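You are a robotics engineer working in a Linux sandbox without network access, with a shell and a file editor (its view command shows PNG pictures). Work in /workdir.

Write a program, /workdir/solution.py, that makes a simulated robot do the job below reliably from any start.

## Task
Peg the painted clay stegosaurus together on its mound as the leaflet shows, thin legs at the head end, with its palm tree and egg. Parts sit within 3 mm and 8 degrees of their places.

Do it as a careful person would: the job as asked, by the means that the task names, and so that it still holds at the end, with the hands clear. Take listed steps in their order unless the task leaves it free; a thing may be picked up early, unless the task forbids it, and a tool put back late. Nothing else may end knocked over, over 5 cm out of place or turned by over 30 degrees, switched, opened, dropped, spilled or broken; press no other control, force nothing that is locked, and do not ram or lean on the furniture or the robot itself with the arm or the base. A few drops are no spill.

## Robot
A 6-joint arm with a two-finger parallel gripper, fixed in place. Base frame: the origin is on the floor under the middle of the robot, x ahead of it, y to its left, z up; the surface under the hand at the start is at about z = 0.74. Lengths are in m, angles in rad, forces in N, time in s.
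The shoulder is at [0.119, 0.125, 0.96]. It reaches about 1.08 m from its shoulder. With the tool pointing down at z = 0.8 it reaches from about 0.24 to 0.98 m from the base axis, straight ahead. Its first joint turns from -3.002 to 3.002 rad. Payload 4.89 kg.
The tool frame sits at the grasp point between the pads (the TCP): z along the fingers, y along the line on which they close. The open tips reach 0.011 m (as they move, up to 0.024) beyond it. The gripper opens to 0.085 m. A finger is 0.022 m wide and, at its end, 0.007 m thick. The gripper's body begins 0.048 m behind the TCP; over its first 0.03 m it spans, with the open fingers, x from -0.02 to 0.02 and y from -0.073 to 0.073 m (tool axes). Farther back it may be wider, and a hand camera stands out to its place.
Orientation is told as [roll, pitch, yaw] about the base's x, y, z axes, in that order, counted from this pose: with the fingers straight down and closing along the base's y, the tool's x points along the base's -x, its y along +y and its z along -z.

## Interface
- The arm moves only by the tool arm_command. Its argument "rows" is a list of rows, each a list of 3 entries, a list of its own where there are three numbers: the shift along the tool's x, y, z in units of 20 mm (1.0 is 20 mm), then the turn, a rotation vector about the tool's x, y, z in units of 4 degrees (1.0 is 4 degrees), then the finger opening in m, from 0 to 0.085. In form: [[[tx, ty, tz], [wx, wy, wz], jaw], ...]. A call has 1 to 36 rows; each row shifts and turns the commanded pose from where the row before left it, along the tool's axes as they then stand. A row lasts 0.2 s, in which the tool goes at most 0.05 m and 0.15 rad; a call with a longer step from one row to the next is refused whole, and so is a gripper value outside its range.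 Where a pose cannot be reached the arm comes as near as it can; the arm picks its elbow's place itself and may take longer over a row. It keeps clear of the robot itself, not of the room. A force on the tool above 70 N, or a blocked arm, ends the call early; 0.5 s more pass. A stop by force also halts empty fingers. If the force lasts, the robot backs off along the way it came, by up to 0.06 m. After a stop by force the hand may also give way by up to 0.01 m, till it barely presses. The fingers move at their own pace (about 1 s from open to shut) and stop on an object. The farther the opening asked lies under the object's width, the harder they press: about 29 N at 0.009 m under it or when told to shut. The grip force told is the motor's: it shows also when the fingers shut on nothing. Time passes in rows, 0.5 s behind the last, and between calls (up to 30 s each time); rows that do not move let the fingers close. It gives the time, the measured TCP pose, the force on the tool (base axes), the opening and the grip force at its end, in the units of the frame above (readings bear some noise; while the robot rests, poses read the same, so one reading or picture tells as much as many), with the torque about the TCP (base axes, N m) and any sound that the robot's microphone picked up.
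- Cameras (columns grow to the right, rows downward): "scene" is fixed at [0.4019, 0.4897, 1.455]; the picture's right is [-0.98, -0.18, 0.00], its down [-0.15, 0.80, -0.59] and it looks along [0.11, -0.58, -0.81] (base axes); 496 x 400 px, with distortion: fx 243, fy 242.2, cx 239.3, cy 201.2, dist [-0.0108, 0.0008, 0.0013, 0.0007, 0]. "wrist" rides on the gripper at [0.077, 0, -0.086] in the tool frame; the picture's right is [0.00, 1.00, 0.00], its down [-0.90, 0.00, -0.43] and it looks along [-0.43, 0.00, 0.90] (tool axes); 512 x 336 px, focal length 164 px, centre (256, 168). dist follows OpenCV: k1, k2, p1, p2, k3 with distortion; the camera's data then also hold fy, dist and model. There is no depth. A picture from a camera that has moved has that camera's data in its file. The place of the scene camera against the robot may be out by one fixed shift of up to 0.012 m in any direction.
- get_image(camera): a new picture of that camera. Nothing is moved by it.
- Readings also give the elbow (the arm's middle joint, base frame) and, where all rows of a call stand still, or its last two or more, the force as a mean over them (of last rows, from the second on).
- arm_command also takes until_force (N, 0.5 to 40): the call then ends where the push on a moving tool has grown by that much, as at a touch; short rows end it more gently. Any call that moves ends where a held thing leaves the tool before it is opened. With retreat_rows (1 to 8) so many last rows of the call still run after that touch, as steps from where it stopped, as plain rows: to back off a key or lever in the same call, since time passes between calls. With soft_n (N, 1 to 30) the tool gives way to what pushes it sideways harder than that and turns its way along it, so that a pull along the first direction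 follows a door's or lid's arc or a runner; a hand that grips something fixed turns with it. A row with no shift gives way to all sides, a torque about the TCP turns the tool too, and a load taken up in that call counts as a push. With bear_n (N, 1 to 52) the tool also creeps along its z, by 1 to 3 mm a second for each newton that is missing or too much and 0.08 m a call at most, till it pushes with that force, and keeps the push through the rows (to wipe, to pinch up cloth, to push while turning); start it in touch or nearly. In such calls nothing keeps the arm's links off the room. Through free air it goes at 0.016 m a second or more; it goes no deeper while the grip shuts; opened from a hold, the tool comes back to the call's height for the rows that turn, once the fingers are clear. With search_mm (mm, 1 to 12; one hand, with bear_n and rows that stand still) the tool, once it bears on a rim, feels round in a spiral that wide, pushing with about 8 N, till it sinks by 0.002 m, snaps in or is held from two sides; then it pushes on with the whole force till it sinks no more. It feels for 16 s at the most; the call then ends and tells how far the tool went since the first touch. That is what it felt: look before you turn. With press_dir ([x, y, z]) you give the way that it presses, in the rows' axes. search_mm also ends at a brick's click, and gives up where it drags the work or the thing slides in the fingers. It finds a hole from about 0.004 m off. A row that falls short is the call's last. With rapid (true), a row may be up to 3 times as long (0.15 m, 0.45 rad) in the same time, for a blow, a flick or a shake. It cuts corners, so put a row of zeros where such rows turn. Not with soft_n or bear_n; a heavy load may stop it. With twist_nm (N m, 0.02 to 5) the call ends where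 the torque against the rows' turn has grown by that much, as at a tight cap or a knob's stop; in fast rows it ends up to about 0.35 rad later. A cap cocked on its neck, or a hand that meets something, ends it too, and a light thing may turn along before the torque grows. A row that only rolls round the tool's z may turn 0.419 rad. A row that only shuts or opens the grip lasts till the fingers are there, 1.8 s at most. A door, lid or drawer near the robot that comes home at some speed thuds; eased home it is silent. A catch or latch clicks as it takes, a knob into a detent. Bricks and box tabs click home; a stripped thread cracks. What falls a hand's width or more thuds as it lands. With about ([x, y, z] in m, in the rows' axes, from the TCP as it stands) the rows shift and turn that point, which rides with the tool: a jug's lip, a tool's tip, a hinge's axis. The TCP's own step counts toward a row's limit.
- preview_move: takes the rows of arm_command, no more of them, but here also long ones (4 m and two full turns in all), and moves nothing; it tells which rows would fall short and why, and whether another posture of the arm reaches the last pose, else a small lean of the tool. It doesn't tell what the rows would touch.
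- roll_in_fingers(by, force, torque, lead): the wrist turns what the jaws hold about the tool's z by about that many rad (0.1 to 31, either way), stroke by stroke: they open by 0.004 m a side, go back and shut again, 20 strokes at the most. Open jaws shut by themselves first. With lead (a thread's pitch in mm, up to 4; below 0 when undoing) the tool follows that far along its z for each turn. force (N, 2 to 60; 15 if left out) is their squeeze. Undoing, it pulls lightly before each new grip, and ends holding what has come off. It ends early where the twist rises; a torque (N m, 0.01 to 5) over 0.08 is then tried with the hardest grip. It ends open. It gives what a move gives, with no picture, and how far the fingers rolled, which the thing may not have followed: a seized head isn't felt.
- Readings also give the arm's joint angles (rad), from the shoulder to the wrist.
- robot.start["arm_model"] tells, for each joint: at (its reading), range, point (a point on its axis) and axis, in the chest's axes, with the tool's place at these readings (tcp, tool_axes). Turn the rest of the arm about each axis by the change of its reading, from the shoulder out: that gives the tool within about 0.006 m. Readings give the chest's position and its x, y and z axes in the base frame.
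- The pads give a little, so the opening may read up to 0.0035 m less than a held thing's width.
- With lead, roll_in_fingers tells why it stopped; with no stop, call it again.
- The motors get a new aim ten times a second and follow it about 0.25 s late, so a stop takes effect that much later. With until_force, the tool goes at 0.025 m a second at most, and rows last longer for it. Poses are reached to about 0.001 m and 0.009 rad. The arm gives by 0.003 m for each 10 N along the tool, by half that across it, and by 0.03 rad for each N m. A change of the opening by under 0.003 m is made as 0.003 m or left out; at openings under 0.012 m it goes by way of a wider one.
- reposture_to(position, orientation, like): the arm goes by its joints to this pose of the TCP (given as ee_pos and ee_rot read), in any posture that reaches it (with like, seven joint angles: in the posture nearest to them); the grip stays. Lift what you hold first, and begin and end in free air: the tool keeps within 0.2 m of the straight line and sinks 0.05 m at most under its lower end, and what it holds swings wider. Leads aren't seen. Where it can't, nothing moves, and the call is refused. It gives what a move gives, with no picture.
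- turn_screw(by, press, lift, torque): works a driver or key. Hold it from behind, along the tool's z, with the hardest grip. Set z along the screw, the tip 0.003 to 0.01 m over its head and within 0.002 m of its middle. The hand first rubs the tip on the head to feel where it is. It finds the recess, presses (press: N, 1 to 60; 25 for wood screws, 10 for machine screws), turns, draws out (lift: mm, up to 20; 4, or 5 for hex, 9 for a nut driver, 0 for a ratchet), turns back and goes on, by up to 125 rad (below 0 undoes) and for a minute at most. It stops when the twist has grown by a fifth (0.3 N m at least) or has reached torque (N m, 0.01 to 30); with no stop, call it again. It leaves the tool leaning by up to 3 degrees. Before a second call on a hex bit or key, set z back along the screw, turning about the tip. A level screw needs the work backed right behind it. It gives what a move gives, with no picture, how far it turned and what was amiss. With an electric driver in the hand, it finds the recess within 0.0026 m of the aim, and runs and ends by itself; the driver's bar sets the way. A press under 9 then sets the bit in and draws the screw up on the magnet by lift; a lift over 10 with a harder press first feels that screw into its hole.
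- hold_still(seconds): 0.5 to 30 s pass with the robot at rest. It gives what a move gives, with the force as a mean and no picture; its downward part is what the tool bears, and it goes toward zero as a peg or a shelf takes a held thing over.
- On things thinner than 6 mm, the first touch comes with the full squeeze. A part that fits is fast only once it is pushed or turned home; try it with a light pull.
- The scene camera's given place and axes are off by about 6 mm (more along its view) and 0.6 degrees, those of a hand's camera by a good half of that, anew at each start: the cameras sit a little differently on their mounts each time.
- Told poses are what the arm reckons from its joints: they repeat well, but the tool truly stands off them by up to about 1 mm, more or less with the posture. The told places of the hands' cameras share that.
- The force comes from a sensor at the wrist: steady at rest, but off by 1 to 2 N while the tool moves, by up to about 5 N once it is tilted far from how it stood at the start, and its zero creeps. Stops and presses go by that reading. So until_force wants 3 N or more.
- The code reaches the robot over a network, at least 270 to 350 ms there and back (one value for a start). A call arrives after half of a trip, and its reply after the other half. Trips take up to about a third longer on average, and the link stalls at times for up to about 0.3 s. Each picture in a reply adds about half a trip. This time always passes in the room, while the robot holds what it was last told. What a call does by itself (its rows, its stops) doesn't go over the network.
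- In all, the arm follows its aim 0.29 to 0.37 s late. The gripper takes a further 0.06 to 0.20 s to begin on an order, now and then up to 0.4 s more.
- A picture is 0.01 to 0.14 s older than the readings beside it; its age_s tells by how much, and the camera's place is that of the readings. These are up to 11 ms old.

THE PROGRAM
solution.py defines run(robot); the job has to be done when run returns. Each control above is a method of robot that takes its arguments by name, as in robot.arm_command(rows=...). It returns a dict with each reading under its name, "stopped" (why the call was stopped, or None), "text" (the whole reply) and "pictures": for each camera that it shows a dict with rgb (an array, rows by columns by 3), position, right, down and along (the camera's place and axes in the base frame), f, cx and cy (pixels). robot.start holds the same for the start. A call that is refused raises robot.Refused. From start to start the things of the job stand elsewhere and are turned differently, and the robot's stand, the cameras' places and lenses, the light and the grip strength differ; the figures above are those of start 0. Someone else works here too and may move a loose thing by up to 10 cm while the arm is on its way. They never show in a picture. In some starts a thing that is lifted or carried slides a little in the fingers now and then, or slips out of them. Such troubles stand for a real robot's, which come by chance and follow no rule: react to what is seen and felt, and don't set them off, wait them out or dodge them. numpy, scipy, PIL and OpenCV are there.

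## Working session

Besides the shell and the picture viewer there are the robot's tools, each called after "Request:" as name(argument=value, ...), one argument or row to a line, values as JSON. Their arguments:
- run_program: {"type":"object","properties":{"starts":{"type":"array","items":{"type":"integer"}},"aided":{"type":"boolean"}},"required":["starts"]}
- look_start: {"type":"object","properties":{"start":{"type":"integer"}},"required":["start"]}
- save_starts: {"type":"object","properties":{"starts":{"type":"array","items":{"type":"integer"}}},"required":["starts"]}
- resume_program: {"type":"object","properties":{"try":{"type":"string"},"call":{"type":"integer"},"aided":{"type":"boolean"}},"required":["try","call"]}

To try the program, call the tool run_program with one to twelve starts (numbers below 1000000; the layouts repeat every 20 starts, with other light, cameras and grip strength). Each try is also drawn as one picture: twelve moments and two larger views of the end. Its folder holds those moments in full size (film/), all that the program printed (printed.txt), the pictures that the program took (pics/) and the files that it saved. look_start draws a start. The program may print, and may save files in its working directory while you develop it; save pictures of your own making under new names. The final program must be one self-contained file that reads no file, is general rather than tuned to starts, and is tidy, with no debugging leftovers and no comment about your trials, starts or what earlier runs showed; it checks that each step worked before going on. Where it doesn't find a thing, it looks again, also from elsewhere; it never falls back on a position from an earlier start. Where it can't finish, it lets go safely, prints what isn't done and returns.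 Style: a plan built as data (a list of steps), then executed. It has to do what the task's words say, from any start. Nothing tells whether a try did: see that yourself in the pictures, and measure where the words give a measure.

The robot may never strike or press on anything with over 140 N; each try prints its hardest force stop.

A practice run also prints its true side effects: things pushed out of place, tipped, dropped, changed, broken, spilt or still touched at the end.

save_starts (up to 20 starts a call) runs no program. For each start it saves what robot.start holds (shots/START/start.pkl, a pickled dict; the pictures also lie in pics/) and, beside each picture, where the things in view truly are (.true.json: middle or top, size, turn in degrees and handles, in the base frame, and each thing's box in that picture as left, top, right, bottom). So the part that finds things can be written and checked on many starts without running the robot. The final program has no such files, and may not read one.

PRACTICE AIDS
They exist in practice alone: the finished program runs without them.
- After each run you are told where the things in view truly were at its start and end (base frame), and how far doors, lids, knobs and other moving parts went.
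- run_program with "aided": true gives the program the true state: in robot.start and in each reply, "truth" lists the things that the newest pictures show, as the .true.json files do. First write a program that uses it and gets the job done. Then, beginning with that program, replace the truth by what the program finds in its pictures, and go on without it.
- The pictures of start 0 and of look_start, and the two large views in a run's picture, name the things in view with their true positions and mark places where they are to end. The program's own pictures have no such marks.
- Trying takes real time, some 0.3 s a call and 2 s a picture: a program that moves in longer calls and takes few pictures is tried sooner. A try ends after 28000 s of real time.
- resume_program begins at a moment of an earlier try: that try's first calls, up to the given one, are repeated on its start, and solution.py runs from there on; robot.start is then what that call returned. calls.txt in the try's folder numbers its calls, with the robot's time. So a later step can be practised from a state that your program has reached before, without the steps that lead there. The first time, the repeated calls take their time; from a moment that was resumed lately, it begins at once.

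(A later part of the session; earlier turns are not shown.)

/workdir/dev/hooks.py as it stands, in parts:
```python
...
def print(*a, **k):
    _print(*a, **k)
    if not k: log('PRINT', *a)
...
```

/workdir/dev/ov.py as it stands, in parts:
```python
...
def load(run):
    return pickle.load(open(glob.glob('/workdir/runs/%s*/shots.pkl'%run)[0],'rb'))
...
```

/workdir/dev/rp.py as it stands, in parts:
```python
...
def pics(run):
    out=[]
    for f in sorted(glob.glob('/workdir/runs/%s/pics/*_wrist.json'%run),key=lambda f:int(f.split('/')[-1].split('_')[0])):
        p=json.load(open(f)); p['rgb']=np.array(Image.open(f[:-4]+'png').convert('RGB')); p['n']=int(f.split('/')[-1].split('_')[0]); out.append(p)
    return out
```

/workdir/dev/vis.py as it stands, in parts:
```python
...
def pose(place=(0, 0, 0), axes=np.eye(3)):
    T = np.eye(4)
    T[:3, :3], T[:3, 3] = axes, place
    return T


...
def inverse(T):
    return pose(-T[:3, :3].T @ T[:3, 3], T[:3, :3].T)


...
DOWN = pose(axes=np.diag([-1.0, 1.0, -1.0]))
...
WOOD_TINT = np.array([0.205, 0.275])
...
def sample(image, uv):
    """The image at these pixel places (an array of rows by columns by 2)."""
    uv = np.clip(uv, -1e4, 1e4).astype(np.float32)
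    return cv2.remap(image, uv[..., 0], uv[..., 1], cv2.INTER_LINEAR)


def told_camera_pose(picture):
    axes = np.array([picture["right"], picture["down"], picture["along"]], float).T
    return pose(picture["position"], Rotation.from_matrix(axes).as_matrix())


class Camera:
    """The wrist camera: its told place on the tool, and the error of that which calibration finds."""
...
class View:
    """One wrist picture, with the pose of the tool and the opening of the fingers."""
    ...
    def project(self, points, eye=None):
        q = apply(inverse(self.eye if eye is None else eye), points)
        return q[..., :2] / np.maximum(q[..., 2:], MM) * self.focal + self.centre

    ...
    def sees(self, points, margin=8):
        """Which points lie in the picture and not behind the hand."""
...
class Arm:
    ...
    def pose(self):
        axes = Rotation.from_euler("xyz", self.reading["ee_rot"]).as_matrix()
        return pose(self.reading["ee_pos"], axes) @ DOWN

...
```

```bash
cd /workdir && cat src/j_job.py
```

```text
# ---------------------------------------------------------------------------------------------
# The job
# ---------------------------------------------------------------------------------------------

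OVERVIEWS = [(0.65, 0.1, 1.06), (0.72, 0.1, 1.12), (0.55, -0.2, 1.1), (0.55, 0.4, 1.1)]
CEILING = 1.1
TRAVEL_GAP = 12 * MM
PROUD = 2.2 * MM
TRIES, JAMS = 16, 3


class Unfinished(Exception):
    """The job cannot go on."""


class Retry(Exception):
    """This try at a step has failed."""


def clear_of(thing, tool, opening):
    """The tool's pose once the finger tips have slid off the thing."""
    out = way_out(tool)
    tips = (apply(tool, box_corners(finger_boxes(opening))) @ out).min()
    return shifted(tool, out * ((apply(thing.pose, thing.kind.points) @ out).max() - tips + TRAVEL_GAP))


class Job:
    """Carries out the plan.

    held: the part in the hand, with its pose on the tool. grasp: how it is held. taken: that part as it stood before.
    lost_at: where a part was last known that has to be found again. jams: how often a peg would not go in.
    """

    def __init__(self, robot):
        self.arm = Arm(robot)
        self.scene = self.held = self.grasp = self.taken = self.lost_at = None
        self.jams = 0

    # Moving about

    def travel(self, goal, opening=None, first=()):
        """Go up, across at the lowest clear height, and down; first are legs to begin with."""
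        arm = self.arm
        start = first[-1][0] if first else arm.aim
        boxes = hand_boxes(arm.width)
        if opening is not None:
            arm.jaw = opening
            boxes = np.concatenate([boxes, finger_boxes(opening)])
        obstacles = self.scene.obstacles()
        length, angle = separation(start, goal)
        height = max(start[2, 3], goal[2, 3])
        for T in between(start, goal, np.linspace(0, 1, int(max(length / 0.01, angle / 0.12)) + 2)):
            while height < CEILING and obstacles.gaps(at_height(T, height), boxes, self.held).min() < TRAVEL_GAP:
                height += 5 * MM
        up, over = (within_reach(at_height(T, height)) for T in (start, goal))
        legs = [(up, 0.02), (over, CARRY if self.held else FAST), (goal, 0.015)]
        if not arm.follow(list(first) + legs):
            arm.follow([], rest=4)
            self.check_hold()
            self.rise(0.03)
            raise Retry("the arm was stopped on its way")

    def rise(self, height):
        self.arm.follow([(shifted(self.arm.aim, Z * height), 0.012)])

    def look(self):
        view = self.arm.look()
        if self.held:
            view.held = [Thing(self.held.kind, view.tool @ self.held.pose)]
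        return view

    def look_at(self, point, yaw=0.0, pitch=0.0, distance=0.1):
        """A picture with the point before the open fingers, from farther off if the hand needs the room.

        The angles are in degrees; with no yaw the camera looks across the board.
        """
        obstacles, boxes = self.scene.obstacles(), hand_boxes(WIDE_OPEN)
        tool = tool_pose(point, heading(self.scene.board.frame) + yaw * DEG, pitch * DEG) @ pose((-0.025, 0, -distance))
        while tool[2, 3] < CEILING and (obstacles.gaps(tool, boxes).min() < TRAVEL_GAP + 5 * MM
                                        or lowest(tool, box_corners(boxes)) < self.scene.unknown_height()):
            tool = tool @ pose(-Z * 0.01)
        self.travel(within_reach(tool), WIDE_OPEN)
        return self.look()

    # Looking things over

    def scan(self, height):
        """Pictures of the whole board, from this height over it."""
        board = self.scene.board
        ends = np.linspace(-1, 1, 5) * (board.half_size[1] - 0.08)
        places = [apply(board.frame, (0.025, y, height)) for y in ends]
        if np.linalg.norm(places[-1] - self.arm.pose[:3, 3]) < np.linalg.norm(places[0] - self.arm.pose[:3, 3]):
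            places.reverse()
        views = []
        for place in places:
            self.travel(tool_pose(place, heading(board.frame)), WIDE_OPEN)
            views.append(self.look())
        return views

    def find_board(self):
        self.arm.jaw = WIDE_OPEN
        for place in OVERVIEWS:
            self.arm.follow([(at_height(self.arm.aim, place[2]), FAST), (tool_pose(place), FAST)])
            view = self.look()
            board = find_board(view)
            if board:
                self.arm.camera.tint = wood_tint(view, board)
                return board
        raise Unfinished("the board was not found")

    def survey(self):
        """Find the board, the mound and the parts, and calibrate the camera on the mound."""
        scene = self.scene = Scene(self.find_board())
        for height, least in [(0.19, 0.05), (0.16, 0.07), (0.23, 0.06)]:
            views = self.scan(height)
            sightings = [(find_mound(view, scene.floor + MOUND_HEIGHT), view) for view in views]
            sightings = [(T, view) for T, view in sightings if T is not None]
            if not sightings:
                continue
            T, _ = min(sightings, key=lambda item: np.linalg.norm(item[0][:3, 3] - item[1].eye[:3, 3]))
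            scene.loose, scene.fixed = [], {"mound": Thing(MOUND, T)}
            scene.add_standing(views)
            close = [self.look_at(T[:3, 3], yaw, pitch, least + more)
                     for yaw, pitch, more in [(90, 0, 0), (90, -20, 0.06), (0, -25, 0.04), (0, 0, 0),
                                              (-90, -20, 0.06), (-90, 0, 0)]]
            T, misfit = calibrate(self.arm.camera, close + views, T)
            if misfit < 0.5:
                scene.board.frame[2, 3] = T[2, 3] - MOUND_HEIGHT
                scene.loose, scene.fixed = [], {"mound": Thing(MOUND, T)}
                scene.add_standing(views + close)
                self.seek()
                scene.add_racks()
                return
        raise Unfinished("the mound was not made out")

    def seek(self):
        """Look for the missing parts: where one was lost, then all over, and closely wherever their paint shows."""
        scene, lost_at, self.lost_at = self.scene, self.lost_at, None
        for height in (None, 0.19, 0.16):
            if not scene.missing() or height is None and lost_at is None:
                continue
            views = self.scan(height) if height else self.look_around(lost_at, 0.12)
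            for kind in scene.missing():
                for place in scene.suspects(kind, views)[:4 if height else 2]:
                    if kind in scene.missing():
                        near = not height and np.linalg.norm((place - lost_at)[:2]) < 0.035
                        score, part = scene.make_out(kind, views if near else self.look_around(place, 0.1), place)
                        if score > GOOD_LIKENESS:
                            scene.loose.append(part)

    def look_around(self, point, distance):
        return [self.look_at(point, yaw, -10, distance) for yaw in (-60, 0, 60)]

    # Taking and leaving a part

    def forget(self, part, why):
        self.lost_at = part.middle
        raise Retry(f"the {part.kind.name} {why}")

    def remeasure(self, part):
        """Measure a part anew from where the hand is; False if it is no longer there."""
        view = self.look()
        alone = self.scene.measure(part, [view], 1.5)
        if alone.support < SOME_SUPPORT:
            return False
        if np.linalg.norm(apply(alone.pose, part.kind.middle) - part.middle) > 2.5 * MM:
            part.pose, part.views = alone.pose, []
        part.views.append(view)
        part.pose = self.scene.measure(part, part.views, 1, REACHES[1:]).pose
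        self.scene.settle(part)
        return True

    def go_down(self, part, grasp):
        """Bring the open fingers round a part; False if they met something, or the part has gone."""
        arm, target = self.arm, part.pose @ grasp.pose
        out, above = way_out(target), clear_of(part, target, grasp.width)
        if not self.scene.lies(part):
            return arm.feel([shifted(above, -out * 5 * MM), target], TOUCH + 1) and self.remeasure(part)
        if not arm.feel([shifted(above, -out * 5 * MM), shifted(target, out * 4 * MM)], TOUCH + 1):
            return False
        if arm.feel([shifted(target, -out * 2 * MM)], TOUCH, MM):
            return arm.follow([(target, SLOW)])
        tips = [lowest(arm.pose, box_corners(finger_boxes(width))) for width in (arm.width, grasp.width)]
        return arm.follow([(shifted(arm.aim, out * (max(tips[0] - tips[1], 0) + 1.3 * MM)), SLOW)])

    def close_on(self, part, grasp):
        """Go down to the part and grip it; False, with the hand clear again, if that fails."""
        arm = self.arm
        self.travel(clear_of(part, part.pose @ grasp.pose, grasp.width), pick_opening(grasp))
        if not self.remeasure(part):
            return False
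        if self.go_down(part, grasp):
            closing = arm.pose[:3, 1]
            aside = (part.pose @ grasp.pose - arm.pose)[:3, 3] @ closing * closing
            if np.linalg.norm(aside) > 0.6 * GRID:
                arm.follow([(shifted(arm.aim, np.round(aside / GRID) * GRID), SLOW)])
            self.grasp = grasp
            arm.grip(grasp.width - 10 * MM)
            if self.grips():
                in_hand = inverse(arm.pose) @ part.pose
                in_hand[1, 3] -= apply(in_hand, grasp.point)[1]
                self.held, self.taken = Thing(part.kind, in_hand, standing=part.standing), part
                return True
            arm.grip(pick_opening(grasp))
        arm.follow([(clear_of(part, arm.aim, grasp.width), 0.012)])
        return False

    def pick(self, part, grasp):
        """Take a loose part; gives the first leg of the way up."""
        taken = self.close_on(part, grasp)
        self.scene.loose.remove(part)
        if not taken:
            self.forget(part, "was not where it had been seen")
        return shifted(self.arm.aim, Z * (part.kind.sunk + 4 * MM)), SLOW

    def grips(self):
        return abs(self.arm.width - self.grasp.width) < (3.5 + 0.04 * self.grasp.width / MM) * MM

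    def check_hold(self):
        if self.held and not self.grips():
            kind, self.held = self.held.kind, None
            self.forget(Thing(kind, pose((*self.arm.pose[:2, 3], self.scene.floor))), "slipped out")

    def let_go(self):
        """Open the fingers and slide them off the part, which is given as it was left."""
        arm = self.arm
        part, self.held = Thing(self.held.kind, arm.pose @ self.held.pose), None
        arm.grip(release_opening(self.grasp))
        arm.follow([(clear_of(part, arm.aim, self.grasp.width), 0.012)])
        return part

    def set_down(self, T, first=()):
        """Lower the held part to this pose till it or the hand touches, and leave it there to be found again."""
        arm, held = self.arm, self.held
        goal = T @ inverse(held.pose)
        self.travel(shifted(goal, Z * (held.kind.sunk + 15 * MM)), first=first)
        widths = arm.width, release_opening(self.grasp)
        hand, opened = (lowest(goal, box_corners(hand_boxes(width))) for width in widths)
        foot = min(hand, lowest(T, held.kind.points))
        goal = shifted(goal, -Z * np.clip(foot - self.scene.floor, 0, 0.02))
        arm.follow([(shifted(goal, Z * 4 * MM), 4 * MM), (shifted(goal, -Z * 4 * MM), MM)], until_force=TOUCH)
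        self.rise(max(foot - opened + 2 * MM, 0))
        self.lost_at = self.let_go().middle

    def put_back(self):
        """Leave the held part where it was taken from."""
        scene, taken = self.scene, self.taken
        for slot in scene.free_slots(taken)[:1] if taken.standing and taken.kind.stand else []:
            on_seat = inverse(scene.seat(slot)) @ taken.pose
            if np.linalg.norm(on_seat[:3, 3]) < 5 * MM and self.peg(slot, Way(self.grasp, heading(on_seat), 0.0)):
                self.lost_at = taken.middle
                return
        self.set_down(taken.pose)

    # A part that has fallen

    def sweep(self, part, start, end, press, force):
        """Move a part with the shut fingers: they come down till they touch, press this much, and go to the end."""
        arm = self.arm
        self.travel(shifted(start, Z * 0.02), 0.0)
        arm.follow([(shifted(start, Z * 6 * MM), 4 * MM), (shifted(start, -Z * 5 * MM), MM)], until_force=TOUCH)
        level = shifted(arm.aim, -Z * press)
        arm.follow([(level, MM), (at_height(end, level[2, 3]), 2 * MM)], until_force=force)
        arm.follow([(shifted(arm.aim, Z * 8 * MM), MM), (shifted(arm.aim, Z * 0.03), 0.012)])
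        self.scene.loose.remove(part)
        self.lost_at = part.middle + (end - start)[:3, 3] / 2

    def way_to_rack(self, part):
        """A free hole of a rack and a way to stand a lying part in it; None if there is no room for that."""
        grasps = list(low_grasps(self.scene, part))
        ways = ((slot, choose_way(self.scene, slot, part, grasps)) for slot in self.scene.free_slots(part))
        return next(((slot, way) for slot, way in ways if way), None)

    def set_upright(self, step, part):
        """Bring a part nearer to standing free: roll it over, stand it in a rack, or lay it where there is room."""
        scene, kind = self.scene, part.kind
        stroke = choose_stroke(scene, part)
        if stroke:
            return self.sweep(part, *stroke, press=4 * MM, force=25)
        racking = self.way_to_rack(part) if kind.stand else None
        if racking:
            slot, way = racking
            self.lost_at = scene.seat(slot)[:3, 3] + Z * kind.middle[2]
            return self.peg(slot, way, [self.pick(part, way.grasp)])

        def helps(option):
            laid = Thing(kind, option[1])
            return self.way_to_rack(laid) if kind.stand else not needs_rolling(laid) or choose_stroke(scene, laid)

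        scene.loose.remove(part)
        options = list(islice(rests(scene, part, low_grasps(scene, part), heading(scene.seat(step))), 0, 60, 5))
        grasp, rest = next(chain(filter(helps, options), options), (None, None))
        scene.loose.append(part)
        if grasp:
            return self.set_down(rest, [self.pick(part, grasp)])
        shove = choose_shove(scene, part)
        if shove:
            return self.sweep(part, *shove, press=-1.5 * MM, force=TOUCH + 1)
        raise Unfinished(f"there is no room for the hand at the {step.name}")

    # One step

    def sight(self, step):
        """Measure the part in the hand and its host, in one picture; False if the host is not to be seen."""
        view = self.arm.look()
        self.held.pose = fit_held(self.held, view)
        view.held = [Thing(self.held.kind, view.tool @ self.held.pose)]
        return self.scene.measure_host(step, [view]) or self.scene.find_host(step, [view])

    def peg(self, step, way, first=()):
        """Carry the held part to its hole, put it in and let go; False, with the part still held, if it won't go in."""
        self.travel(entry(self.scene, step, way, step.hover) @ inverse(self.held.pose), first=first)
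        for offset in SEARCH:
            self.check_hold()
            if not self.sight(step):
                break
            pegging = Pegging(self.arm, self.scene, self.held, step, way, offset)
            if pegging.enter() and pegging.drive_home():
                pegging.straighten()
                self.let_go()
                return True
            pegging.back_out()
        return False

    def push_on(self, step):
        """Take hold of a part that stands out of its hole, and drive it home."""
        scene, part = self.scene, self.scene.fixed[step.name]
        way = choose_way(scene, step, part, upright_grasps(part.kind), [heading(inverse(scene.seat(step)) @ part.pose)])
        if way and self.close_on(part, way.grasp):
            del scene.fixed[step.name]
            Pegging(self.arm, scene, self.held, step, way).drive_home()
            scene.fixed[step.name] = part
            self.let_go()

    def confirm(self, step, views):
        """Check by eye that a part is home. In doubt it is looked at from the side, and pushed on if it stands out."""
        part = self.scene.fixed[step.name]
        out = self.scene.stand_off(step, views)
        for attempt in range(3):
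            if out is not None and out < PROUD:
                return True
            if attempt:
                self.push_on(step)
            part.views = [self.look_at(part.middle, yaw, -30, 0.06) for yaw in (-35, 35)]
            out = self.scene.stand_off(step, part.views)
            if out is None:
                del self.scene.fixed[step.name]
                self.forget(part, "did not stay")
        return out < PROUD

    def attempt(self, step):
        """Do a step, or else what has to come first: find its part, and set that upright."""
        scene = self.scene
        if self.held:
            self.put_back()
        if self.lost_at is not None or step.kind not in [part.kind for part in scene.loose]:
            self.seek()
        parts = [part for part in scene.loose if part.kind is step.kind]
        if not parts:
            raise Unfinished(f"the {step.name} was not found")
        part = min(parts, key=lambda part: (part.standing, np.linalg.norm(part.middle - scene.seat(step)[:3, 3])))
        way = choose_way(scene, step, part, upright_grasps(part.kind)) if part.standing else None
        if way is None:
            self.set_upright(step, part)
            return
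        lift = self.pick(part, way.grasp)
        if not self.peg(step, way._replace(skew=choose_skew(scene, step)), [lift]):
            self.jams += 1
            self.put_back()
            if step is PLAN[0]:  # While the mound is bare, it may have been moved.
                self.survey()
            raise Retry(f"the {step.name} would not go in")
        seat = scene.fixed[step.host].home @ step.seat @ step.sag @ turn(Z * way.spin)
        scene.fixed[step.name] = Thing(step.kind, seat)
        self.confirm(step, [self.look()])

    def carry_out(self, step):
        self.jams = 0
        for _ in range(TRIES):
            if step.name in self.scene.fixed or self.jams == JAMS:
                break
            try:
                self.attempt(step)
            except Retry as trouble:
                print(f"{step.name}: {trouble}")
        if step.name not in self.scene.fixed:
            raise Unfinished(f"the {step.name} could not be put in place")

    # The end

    def inspect(self):
        """Look the finished model over from the side; gives the steps whose parts are not home.

        The body hides the legs, but stands at its height only if they are home.
        """
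        middle = self.scene.fixed["body"].middle
        views = [self.look_at(middle + shift * self.scene.board.frame[:3, 1], yaw, -35, 0.06)
                 for shift, yaw in [(-0.09, 25), (0, 0), (0.06, -25)]]
        amiss = []
        for step in (step for step in PLAN if step.kind not in (THIN_LEG, THICK_LEG)):
            try:
                if step.host not in self.scene.fixed or not self.confirm(step, views):
                    amiss.append(step)
            except Retry as trouble:
                print(f"{step.name}: {trouble}")
                amiss.append(step)
        return amiss

    def withdraw(self):
        """Put back what is still held, and take the hand up out of the way."""
        if self.held:
            try:
                self.put_back()
            except Exception:
                self.arm.feel([at_height(self.arm.aim, self.scene.floor)], TOUCH)
                if self.held:
                    self.let_go()
        self.arm.follow([(at_height(self.arm.aim, max(self.arm.pose[2, 3], 1.0)), 0.02)])


def run(robot):
    job, amiss = Job(robot), []
    try:
        job.survey()
        for _ in range(2):
            for step in PLAN:
                job.carry_out(step)
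            amiss = job.inspect()
            if all(step.name in job.scene.fixed for step in PLAN):
                break
    except Exception as trouble:
        print(f"Stopped: {trouble}.")
    job.withdraw()
    undone = [step.name for step in PLAN if step in amiss or not job.scene or step.name not in job.scene.fixed]
    print("Not done: " + ", ".join(undone) if undone else "The stegosaurus is complete.")
```

```bash
cd /workdir && cat dev/rp.py dev/t31.py dev/hooks.py dev/lib.sh; ls shots | wc -l; python - <<'E'
import json
print(json.dumps(json.load(open('shots/200/pics/000_scene.json')))[:900])
print(json.dumps(json.load(open('shots/200/pics/000_wrist.json')))[:900])
E
```

```text
# replay helpers for runs without shots.pkl
import json,glob,numpy as np
from PIL import Image
from vis import *
np.set_printoptions(precision=2,suppress=True,linewidth=200)
def pics(run):
    out=[]
    for f in sorted(glob.glob('/workdir/runs/%s/pics/*_wrist.json'%run),key=lambda f:int(f.split('/')[-1].split('_')[0])):
        p=json.load(open(f)); p['rgb']=np.array(Image.open(f[:-4]+'png').convert('RGB')); p['n']=int(f.split('/')[-1].split('_')[0]); out.append(p)
    return out
import pickle,numpy as np
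from rp import *
P=pics('025_start102')
mount=pickle.load(open('/workdir/runs/023_start42/shots.pkl','rb'))[0]['cam'][0]
cam=Camera(mount); v=View(P[1],cam,.085)
b=find_board(v); print(b.frame[:3,3],b.half_size,wood_tint(v,b))
m=(v.paint('wood')*255).astype(np.uint8)
Image.fromarray(np.vstack([np.hstack([P[1]['rgb'],np.dstack([m]*3)])])).save('x.png')
for y in np.arange(-.24,.5,.06):
    uv=v.project(np.array([[.815,y,.752],[.555,y,.752]])); 
    print(round(y,2),[ (np.round(v.chroma[int(q[1]),int(q[0])],2), int(v.bright[int(q[1]),int(q[0])])) for q in uv])


# ======================= dev hooks (never in the final program) =======================
import pickle, time, sys, traceback
np.set_printoptions(precision=2, suppress=True, linewidth=220)
LOG = open('log.txt', 'w'); SHOTS = []; ST = {'job': None, 'step': ''}
def log(*a):
    print(*a, file=LOG); LOG.flush()
_print = print
def print(*a, **k):
    _print(*a, **k)
    if not k: log('PRINT', *a)
def ps(T):
    return '%s rv%s' % (np.round(T[:3, 3] * 1e3, 1), np.round(rotvec(T) / DEG, 1))
def now():
    return '%6.1f' % ST['job'].arm.reading['time']
_fit = fit
def fit(kind, guess, views, spread, *a, **k):
    r = _fit(kind, guess, views, spread, *a, **k)
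    who = [f.name for f in traceback.extract_stack()[-4:-1]]
    if ('candidates' not in who or r.support > .35) and 'find_host' not in who and 'fitted' not in who and not ST.get('quiet'):
        c = kind.grip_point
        log('   fit', who[-2:], kind.name, 'hand' if k.get('in_hand') else '', 'v', [v.n for v in views], 'sup %.2f n %d err %.2f' % r[1:],
            'd', np.round((apply(r.pose, c) - apply(guess, c)) * 1e3, 2), np.round(rotvec(r.pose @ inverse(guess)) / DEG, 1), 'at', np.round(apply(r.pose, kind.middle) * 1e3, 1), 'hd %.1f' % (heading(r.pose) / DEG))
    return r
_look = Arm.look
def look(self):
    got = self.robot.get_image(camera='wrist'); pic = got['pictures']['wrist']
    v = View(pic, self.camera, self.width); v.n = len(SHOTS); j = ST['job']
    sc = j.scene
    SHOTS.append(dict(pic=pic, w=self.width, ee=self.pose, step=ST['step'], who=[f.name for f in traceback.extract_stack()[-4:-1]], truth=got.get('truth'), time=self.reading['time'],
        held=j.held and (j.held.kind.name, j.held.pose.copy()), cam=(self.camera.mount, self.camera.error, self.camera.tint),
        scene=sc and dict(board=(sc.board.frame.copy(), sc.board.half_size), loose=[(t.kind.name, t.pose.copy()) for t in sc.loose], placed={n: (t.kind.name, t.pose.copy()) for n, t in sc.fixed.items()})))
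    tr = ''
    if got.get('truth') and ST['step']:
        key = ST['kind'].name.split()[-1]; p = self.pose[:3, 3]
        c = [t for t in got['truth'] if key in t['name']]
        if c:
            t = min(c, key=lambda t: np.linalg.norm(np.array(t['centre']) - p)); tr = 'TRUTH %s %s yaw %s tilt %s' % (t['name'], t['centre'], t['yaw'], t['tilt'])
    log(now(), 'look', v.n, tr)
    return v
Arm.look = look
_follow = Arm.follow
def follow(self, legs, rest=1, **o):
    ok = _follow(self, legs, rest, **o); who = [f.name for f in traceback.extract_stack()[-3:-1]]
    y, l = yaw_and_lean(self.pose)
    log(now(), '/'.join(who), np.round(self.pose[:3, 3] * 1e3, 1), 'yaw %.0f' % (y / DEG), 'lean', np.round(l[:2] / DEG, 1), 'e', np.round((self.pose - (legs[-1][0] if legs else self.aim))[:3, 3] * 1e3, 1), 'F', self.force, 'w %.1f' % (self.width * 1e3),
        '' if ok else 'STOP ' + str(self.reading['stopped'])[:40 if ST.setdefault('n', []).append(1) or len(ST['n']) > 1 else 400], self.reading.get('sound') or self.reading.get('sounds') or '')
    return ok
Arm.follow = follow
_carry = Job.carry_out
def carry_out(self, step):
    ST['step'] = step.name; ST['kind'] = step.kind; log('=====', step.name, 'cpu %.1f' % time.process_time())
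    if step.name == STOP_AT: raise Unfinished('dev stop')
    _carry(self, step)
Job.carry_out = carry_out
_init = Job.__init__
def init(self, robot):
    ST['job'] = self; _init(self, robot)
Job.__init__ = init
_cal = calibrate
def calibrate(camera, views, mound):
    T, e = _cal(camera, views, mound)
    log('calibrated', None if T is None else ps(T), e, ps(camera.error), 'tint', camera.tint); return T, e
_way = choose_way
def choose_way(*a, **k):
    w = _way(*a, **k); log('   way', w and (ps(w.grasp.pose @ DOWN), 'w %.0f' % (w.grasp.width / MM), 'spin %.0f' % (w.spin / DEG))); return w
_off = Scene.stand_off
def stand_off(self, step, views):
    r = _off(self, step, views); log('   OFF', step.name, len(views), None if r is None else round(r * 1e3, 1)); return r
Scene.stand_off = stand_off
_insp = Job.inspect
def inspect(self):
    log('===== inspect'); ST['step'] = ''; return _insp(self)
Job.inspect = inspect
_ws = whole_steps
def whole_steps(tool, goal, point, inward):
    n = _ws(tool, goal, point, inward); log('   tip miss', np.round((apply(goal, point) - apply(tool, point)) * 1e3, 2), 'steps', np.round(n[:3] / GRID), np.round(n[3:] / NOTCH)); return n
Job.whole_steps = None
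def truth_of(thing, T):
    tr = SHOTS[-1]['truth']
    if not tr: return ''
    key = thing.kind.name.split()[-1]; m = apply(T, thing.kind.middle)
    c = [t for t in tr if key in t['name'] and not (key == 'tail' and 'spike' in t['name'])]
    if not c: return ''
    t = min(c, key=lambda t: np.linalg.norm(np.array(t['centre']) - m))
    return '%s true-believed %s yaw %s (%.1f) tilt %s (%.1f)' % (key, np.round((np.array(t['centre']) - m) * 1e3, 1), t['yaw'], heading(T) / DEG, t['tilt'], angle_between(T[:3, 2], Z) / DEG)
_sight = Job.sight
def sight(self, step):
    ok = _sight(self, step); h = self.held; host = self.scene.fixed[step.host]; tool = self.arm.pose
    log('   SIGHT', truth_of(h, tool @ h.pose), '| as gripped', truth_of(h, tool @ h.home).split('believed')[-1].split('yaw')[0], '|', truth_of(host, host.pose), '' if ok else 'HOST LOST')
    return ok
Job.sight = sight
_run = run
def run(robot):
    try:
        _run(robot)
    except Exception:
        log(traceback.format_exc()); _print(traceback.format_exc())
    finally:
        log('cpu %.1f' % time.process_time())
        pickle.dump(SHOTS, open('shots.pkl', 'wb'))
_mo = Scene.make_out
def make_out(self, kind, views, near):
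    ST['quiet'] = True; t = time.process_time()
    s, p = _mo(self, kind, views, near); ST['quiet'] = False
    log('   MADE OUT', kind.name, 'near', np.round(near * 1e3), 'score %.2f' % s, p and (np.round(p.middle * 1e3), 'roll %.0f' % (roll_of(p.pose) / DEG), 'standing' if p.standing else '', truth_of(p, p.pose)), 'cpu %.0f' % (time.process_time() - t)); return s, p
Scene.make_out = make_out
for _name in ('sweep', 'set_down', 'put_back', 'push_on', 'set_upright', 'seek'):
    def _wrap(f, name=_name):
        def g(self, *a, **k):
            log('  >>', name.upper(), 'cpu %.0f' % time.process_time()); return f(self, *a, **k)
        return g
    setattr(Job, _name, _wrap(getattr(Job, _name)))
cd /workdir; python - <<'P'
import glob
open('dev/vis.py','w').write('\n\n'.join(open(f).read().strip('\n')+'\n' for f in sorted(glob.glob('src/*.py'))))
P
180
{"position": [0.4076, 0.4932, 1.4549], "right": [-0.6667, -0.7454, 0.0], "down": [-0.6103, 0.5458, -0.5741], "along": [0.428, -0.3828, -0.8188], "f": 262.0, "cx": 239.3, "cy": 201.2, "fy": 261.0, "dist": [-0.0108, 0.0008, 0.0013, 0.0007, 0], "model": "radial", "age_s": 0.121}
{"position": [0.4428, -0.0875, 1.0928], "right": [-0.0004, 1.0, -0.0017], "down": [0.9024, 0.0012, 0.431], "along": [0.431, -0.0013, -0.9024], "f": 163.9, "cx": 256.0, "cy": 168.0, "age_s": 0.125}
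```

```bash
cd /workdir; ls runs/025_start102 runs/025_start102/pics | head -30
```

```text
runs/025_start102:
calls.txt
film
film.png
pics
printed.txt
solution.py

runs/025_start102/pics:
000_scene.json
000_scene.png
000_wrist.json
000_wrist.png
002_wrist.json
002_wrist.png
005_wrist.json
005_wrist.png
007_wrist.json
007_wrist.png
009_wrist.json
009_wrist.png
012_wrist.json
012_wrist.png
014_wrist.json
014_wrist.png
017_wrist.json
017_wrist.png
019_wrist.json
019_wrist.png
022_wrist.json
```

```bash
cd /workdir && cat > dev/t32.py <<'E'
import json,pickle,numpy as np,os
from vis import *
from PIL import Image
np.set_printoptions(precision=2,suppress=True,linewidth=200)
rows=[]
for s in sorted(int(d) for d in os.listdir('/workdir/shots')):
    st=pickle.load(open('/workdir/shots/%d/start.pkl'%s,'rb'))
    pic=st['pictures']['wrist']
    tool=pose(st['ee_pos'],Rotation.from_euler('xyz',st['ee_rot']).as_matrix())@DOWN
    cam=Camera(inverse(tool)@told_camera_pose(pic)); v=View(pic,cam,.085)
    # wood points: strips of the bare board
    pts=np.array([[x,y,.752] for x in np.arange(.545,.832,.004) for y in np.arange(-.25,.49,.004)])
    ok=v.sees(pts); uv=v.project(pts[ok])
    ch=sample(v.chroma,uv[None])[0]; br=sample(v.bright,uv[None])[0]
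    tp=np.array([[x,y,.74] for x in np.arange(.42,.52,.004) for y in np.arange(-.25,.49,.004)])
    ok2=v.sees(tp); uv2=v.project(tp[ok2]); ch2=sample(v.chroma,uv2[None])[0] if ok2.any() else np.zeros((1,2)); b2=sample(v.bright,uv2[None])[0] if ok2.any() else [0]
    g=cv2.cvtColor(pic['rgb'],cv2.COLOR_RGB2GRAY).astype(np.float32)
    a=cv2.GaussianBlur(g,(0,0),.7); b=cv2.GaussianBlur(g,(0,0),2.)
    ga=np.hypot(*np.gradient(a)); gb=np.hypot(*np.gradient(b))
    sharp=np.percentile(ga,99)/np.percentile(gb,99)
    noise=np.median(abs(g-cv2.medianBlur(g,3)))
    rows.append((s,ok.sum(),*(np.median(ch,0)-WOOD_TINT),np.median(br),*np.median(ch2,0),np.median(b2),sharp,np.mean(abs(g-cv2.medianBlur(g,3)))))
R=np.array(rows); np.save('light.npy',R)
print('s n a b v | table a b v | sharp noise')
for k,n in enumerate('s n a b v ta tb tv sharp noise'.split()):
    print(n,np.percentile(R[:,k],[0,2,10,25,50,75,90,98,100]))
for k in (2,3,4,8):
    o=R[:,k].argsort()
    print('low',k); print(R[o[:5]]); print('high',k); print(R[o[-5:]])
E
cd dev && bash lib.sh && OMP_NUM_THREADS=1 python t32.py
```

```text
s n a b v | table a b v | sharp noise
s [  0.     3.58  17.9  224.75 269.5  314.25 341.1  355.42 359.  ]
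n [ 4414.    6896.72  9402.6  10437.75 11591.5  12572.25 13002.5  13231.34 13320.  ]
a [-0.2  -0.14 -0.08 -0.05 -0.03 -0.    0.02  0.03  0.06]
b [-0.19 -0.06 -0.04 -0.02 -0.    0.01  0.03  0.06  0.1 ]
v [170.31 177.88 191.6  204.86 219.26 232.74 249.41 258.92 260.62]
ta [-0.08 -0.06 -0.04 -0.02  0.    0.02  0.04  0.06  0.1 ]
tb [-0.07 -0.05 -0.02 -0.01  0.02  0.04  0.09  0.17  0.26]
tv [ 49.06  57.89  61.52  65.06  70.1   77.21  84.11 106.04 138.46]
sharp [1.59 1.62 1.71 1.84 1.94 2.07 2.21 2.31 2.48]
noise [0.62 0.72 0.96 1.23 1.64 2.32 2.98 3.76 4.05]
low 2
[[  337.    5222.      -0.2     -0.19   260.62     0.04     0.12   138.46     1.92     1.5 ]
 [   13.    4665.      -0.2     -0.02   259.26     0.07     0.26   117.97     2.3      3.79]
 [  275.    8162.      -0.18    -0.05   259.63     0.02     0.16   113.42     1.79     1.  ]
 [  310.   10485.      -0.14    -0.05   257.58    -0.03    -0.02    88.26     2.07     2.  ]
 [  281.    7662.      -0.14    -0.05   258.68     0.       0.15   103.56     1.64     0.78]]
high 2
[[  285.   12829.       0.03     0.07   198.63     0.04     0.08    63.81     2.       1.82]
 [  340.   10825.       0.03     0.05   227.81     0.07     0.07    70.76     1.95     1.49]
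 [  241.   11667.       0.04     0.02   228.92     0.06     0.03    71.44     2.05     2.45]
 [  299.   13191.       0.04     0.08   198.61     0.06     0.08    67.28     1.99     1.95]
 [  229.   12983.       0.06     0.05   227.78     0.08     0.05    75.1      2.05     1.97]]
low 3
[[  337.    5222.      -0.2     -0.19   260.62     0.04     0.12   138.46     1.92     1.5 ]
 [  257.   10972.      -0.07    -0.08   219.84    -0.05    -0.07    70.94     1.84     1.1 ]
 [  303.    9184.      -0.14    -0.08   255.02    -0.01     0.12   105.09     2.29     3.46]
 [  339.   10869.      -0.12    -0.06   246.98    -0.08    -0.03    70.07     1.95     1.82]
 [  289.    9882.      -0.1     -0.06   246.45    -0.04    -0.02    67.22     1.74     1.21]]
high 3
[[  255.   11798.      -0.02     0.06   244.81     0.03     0.09    71.38     2.32     3.85]
 [  319.    9170.      -0.       0.07   241.66     0.06     0.12    83.11     1.87     1.24]
 [  285.   12829.       0.03     0.07   198.63     0.04     0.08    63.81     2.       1.82]
 [  299.   13191.       0.04     0.08   198.61     0.06     0.08    67.28     1.99     1.95]
 [  282.   12296.       0.01     0.1    184.47     0.02     0.1     66.91     1.91     1.39]]
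low 4
[[  345.   10068.      -0.03    -0.01   170.31    -0.       0.04    60.88     1.77     0.77]
 [  261.   12366.       0.02     0.04   170.74     0.03     0.03    58.74     1.95     1.49]
 [  323.   13020.      -0.       0.03   176.48     0.01     0.02    59.79     2.21     2.86]
 [  239.   12278.      -0.      -0.03   177.61     0.      -0.03    61.53     2.05     1.9 ]
 [  324.   12600.      -0.04     0.     178.08    -0.03    -0.01    71.12     1.73     1.13]]
high 4
[[ 281.   7662.     -0.14   -0.05  258.68    0.      0.15  103.56    1.64    0.78]
 [  13.   4665.     -0.2    -0.02  259.26    0.07    0.26  117.97    2.3     3.79]
 [ 328.   9692.     -0.13   -0.02  259.35    0.03   -0.01   81.83    2.      2.02]
 [ 275.   8162.     -0.18   -0.05  259.63    0.02    0.16  113.42    1.79    1.  ]
 [ 337.   5222.     -0.2    -0.19  260.62    0.04    0.12  138.46    1.92    1.5 ]]
low 8
[[  298.   13184.      -0.03     0.02   194.75    -0.02     0.02    67.85     1.59     0.66]
 [  350.   13320.      -0.01     0.02   198.64     0.01     0.01    74.71     1.6      0.94]
 [  354.   11606.      -0.01     0.01   226.73     0.01     0.02    61.33     1.62     1.35]
 [  329.    9796.      -0.07    -0.04   230.76    -0.02    -0.01    72.38     1.62     0.62]
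 [  231.   12650.      -0.02     0.02   241.96     0.02     0.04    75.65     1.62     0.62]]
high 8
[[    9.   13163.      -0.02    -0.02   216.47    -0.      -0.02    75.64     2.3      3.34]
 [  227.   10045.      -0.08    -0.02   247.04     0.       0.02    83.36     2.31     3.35]
 [  244.   11770.      -0.04     0.01   221.48    -0.       0.02    61.66     2.32     3.75]
 [  255.   11798.      -0.02     0.06   244.81     0.03     0.09    71.38     2.32     3.85]
 [  267.   10225.      -0.08    -0.02   254.62     0.02     0.05    91.94     2.48     4.05]]
```

```bash
cd /workdir/dev && python - <<'E'
from rp import *
P=pics('025_start102')
ims=[P[0]['rgb'],P[1]['rgb'],P[3]['rgb']]+[np.array(Image.open('/workdir/shots/%d/pics/000_wrist.png'%s).convert('RGB')) for s in (337,339,282,229,345,267)]
Image.fromarray(np.vstack([np.hstack(ims[i:i+3]) for i in (0,3,6)])).save('x.png')
for p in P[:14]:
    im=p['rgb']; print(p['n'],np.round(p['position'],2),im.reshape(-1,3).mean(0),(im.max(2)>=250).mean())
E
```

```text
0 [0.22 0.31 1.09] [ 90.47 105.01 105.27] 0.01816522507440476
2 [0.57 0.1  1.15] [121.83 132.55 128.32] 0.053722563244047616
5 [0.63 0.09 1.03] [127.58 131.13 114.29] 0.028448195684523808
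7 [0.63 0.03 1.03] [122.64 126.58 110.76] 0.023268926711309524
9 [ 0.63 -0.03  1.03] [116.72 121.46 108.4 ] 0.014107840401785714
12 [ 0.63 -0.1   1.03] [111.78 116.92 107.39] 0.012887137276785714
14 [ 0.63 -0.16  1.03] [107.55 112.74 105.43] 0.011637369791666666
17 [0.74 0.07 0.94] [101.32 105.69  94.38] 0.00020926339285714285
19 [0.74 0.01 0.94] [100.16 106.37  96.99] 0.0028018043154761905
22 [0.62 0.12 0.91] [119.39 121.8  107.54] 0.016462053571428572
24 [0.69 0.12 0.94] [104.09 105.13  90.72] 0.0
27 [0.74 0.24 0.94] [114.43 121.38 112.18] 0.051717122395833336
29 [0.74 0.17 0.94] [110.32 115.08 104.13] 0.0003138950892857143
32 [0.63 0.09 1.03] [126.43 130.07 113.51] 0.02820986793154762
```

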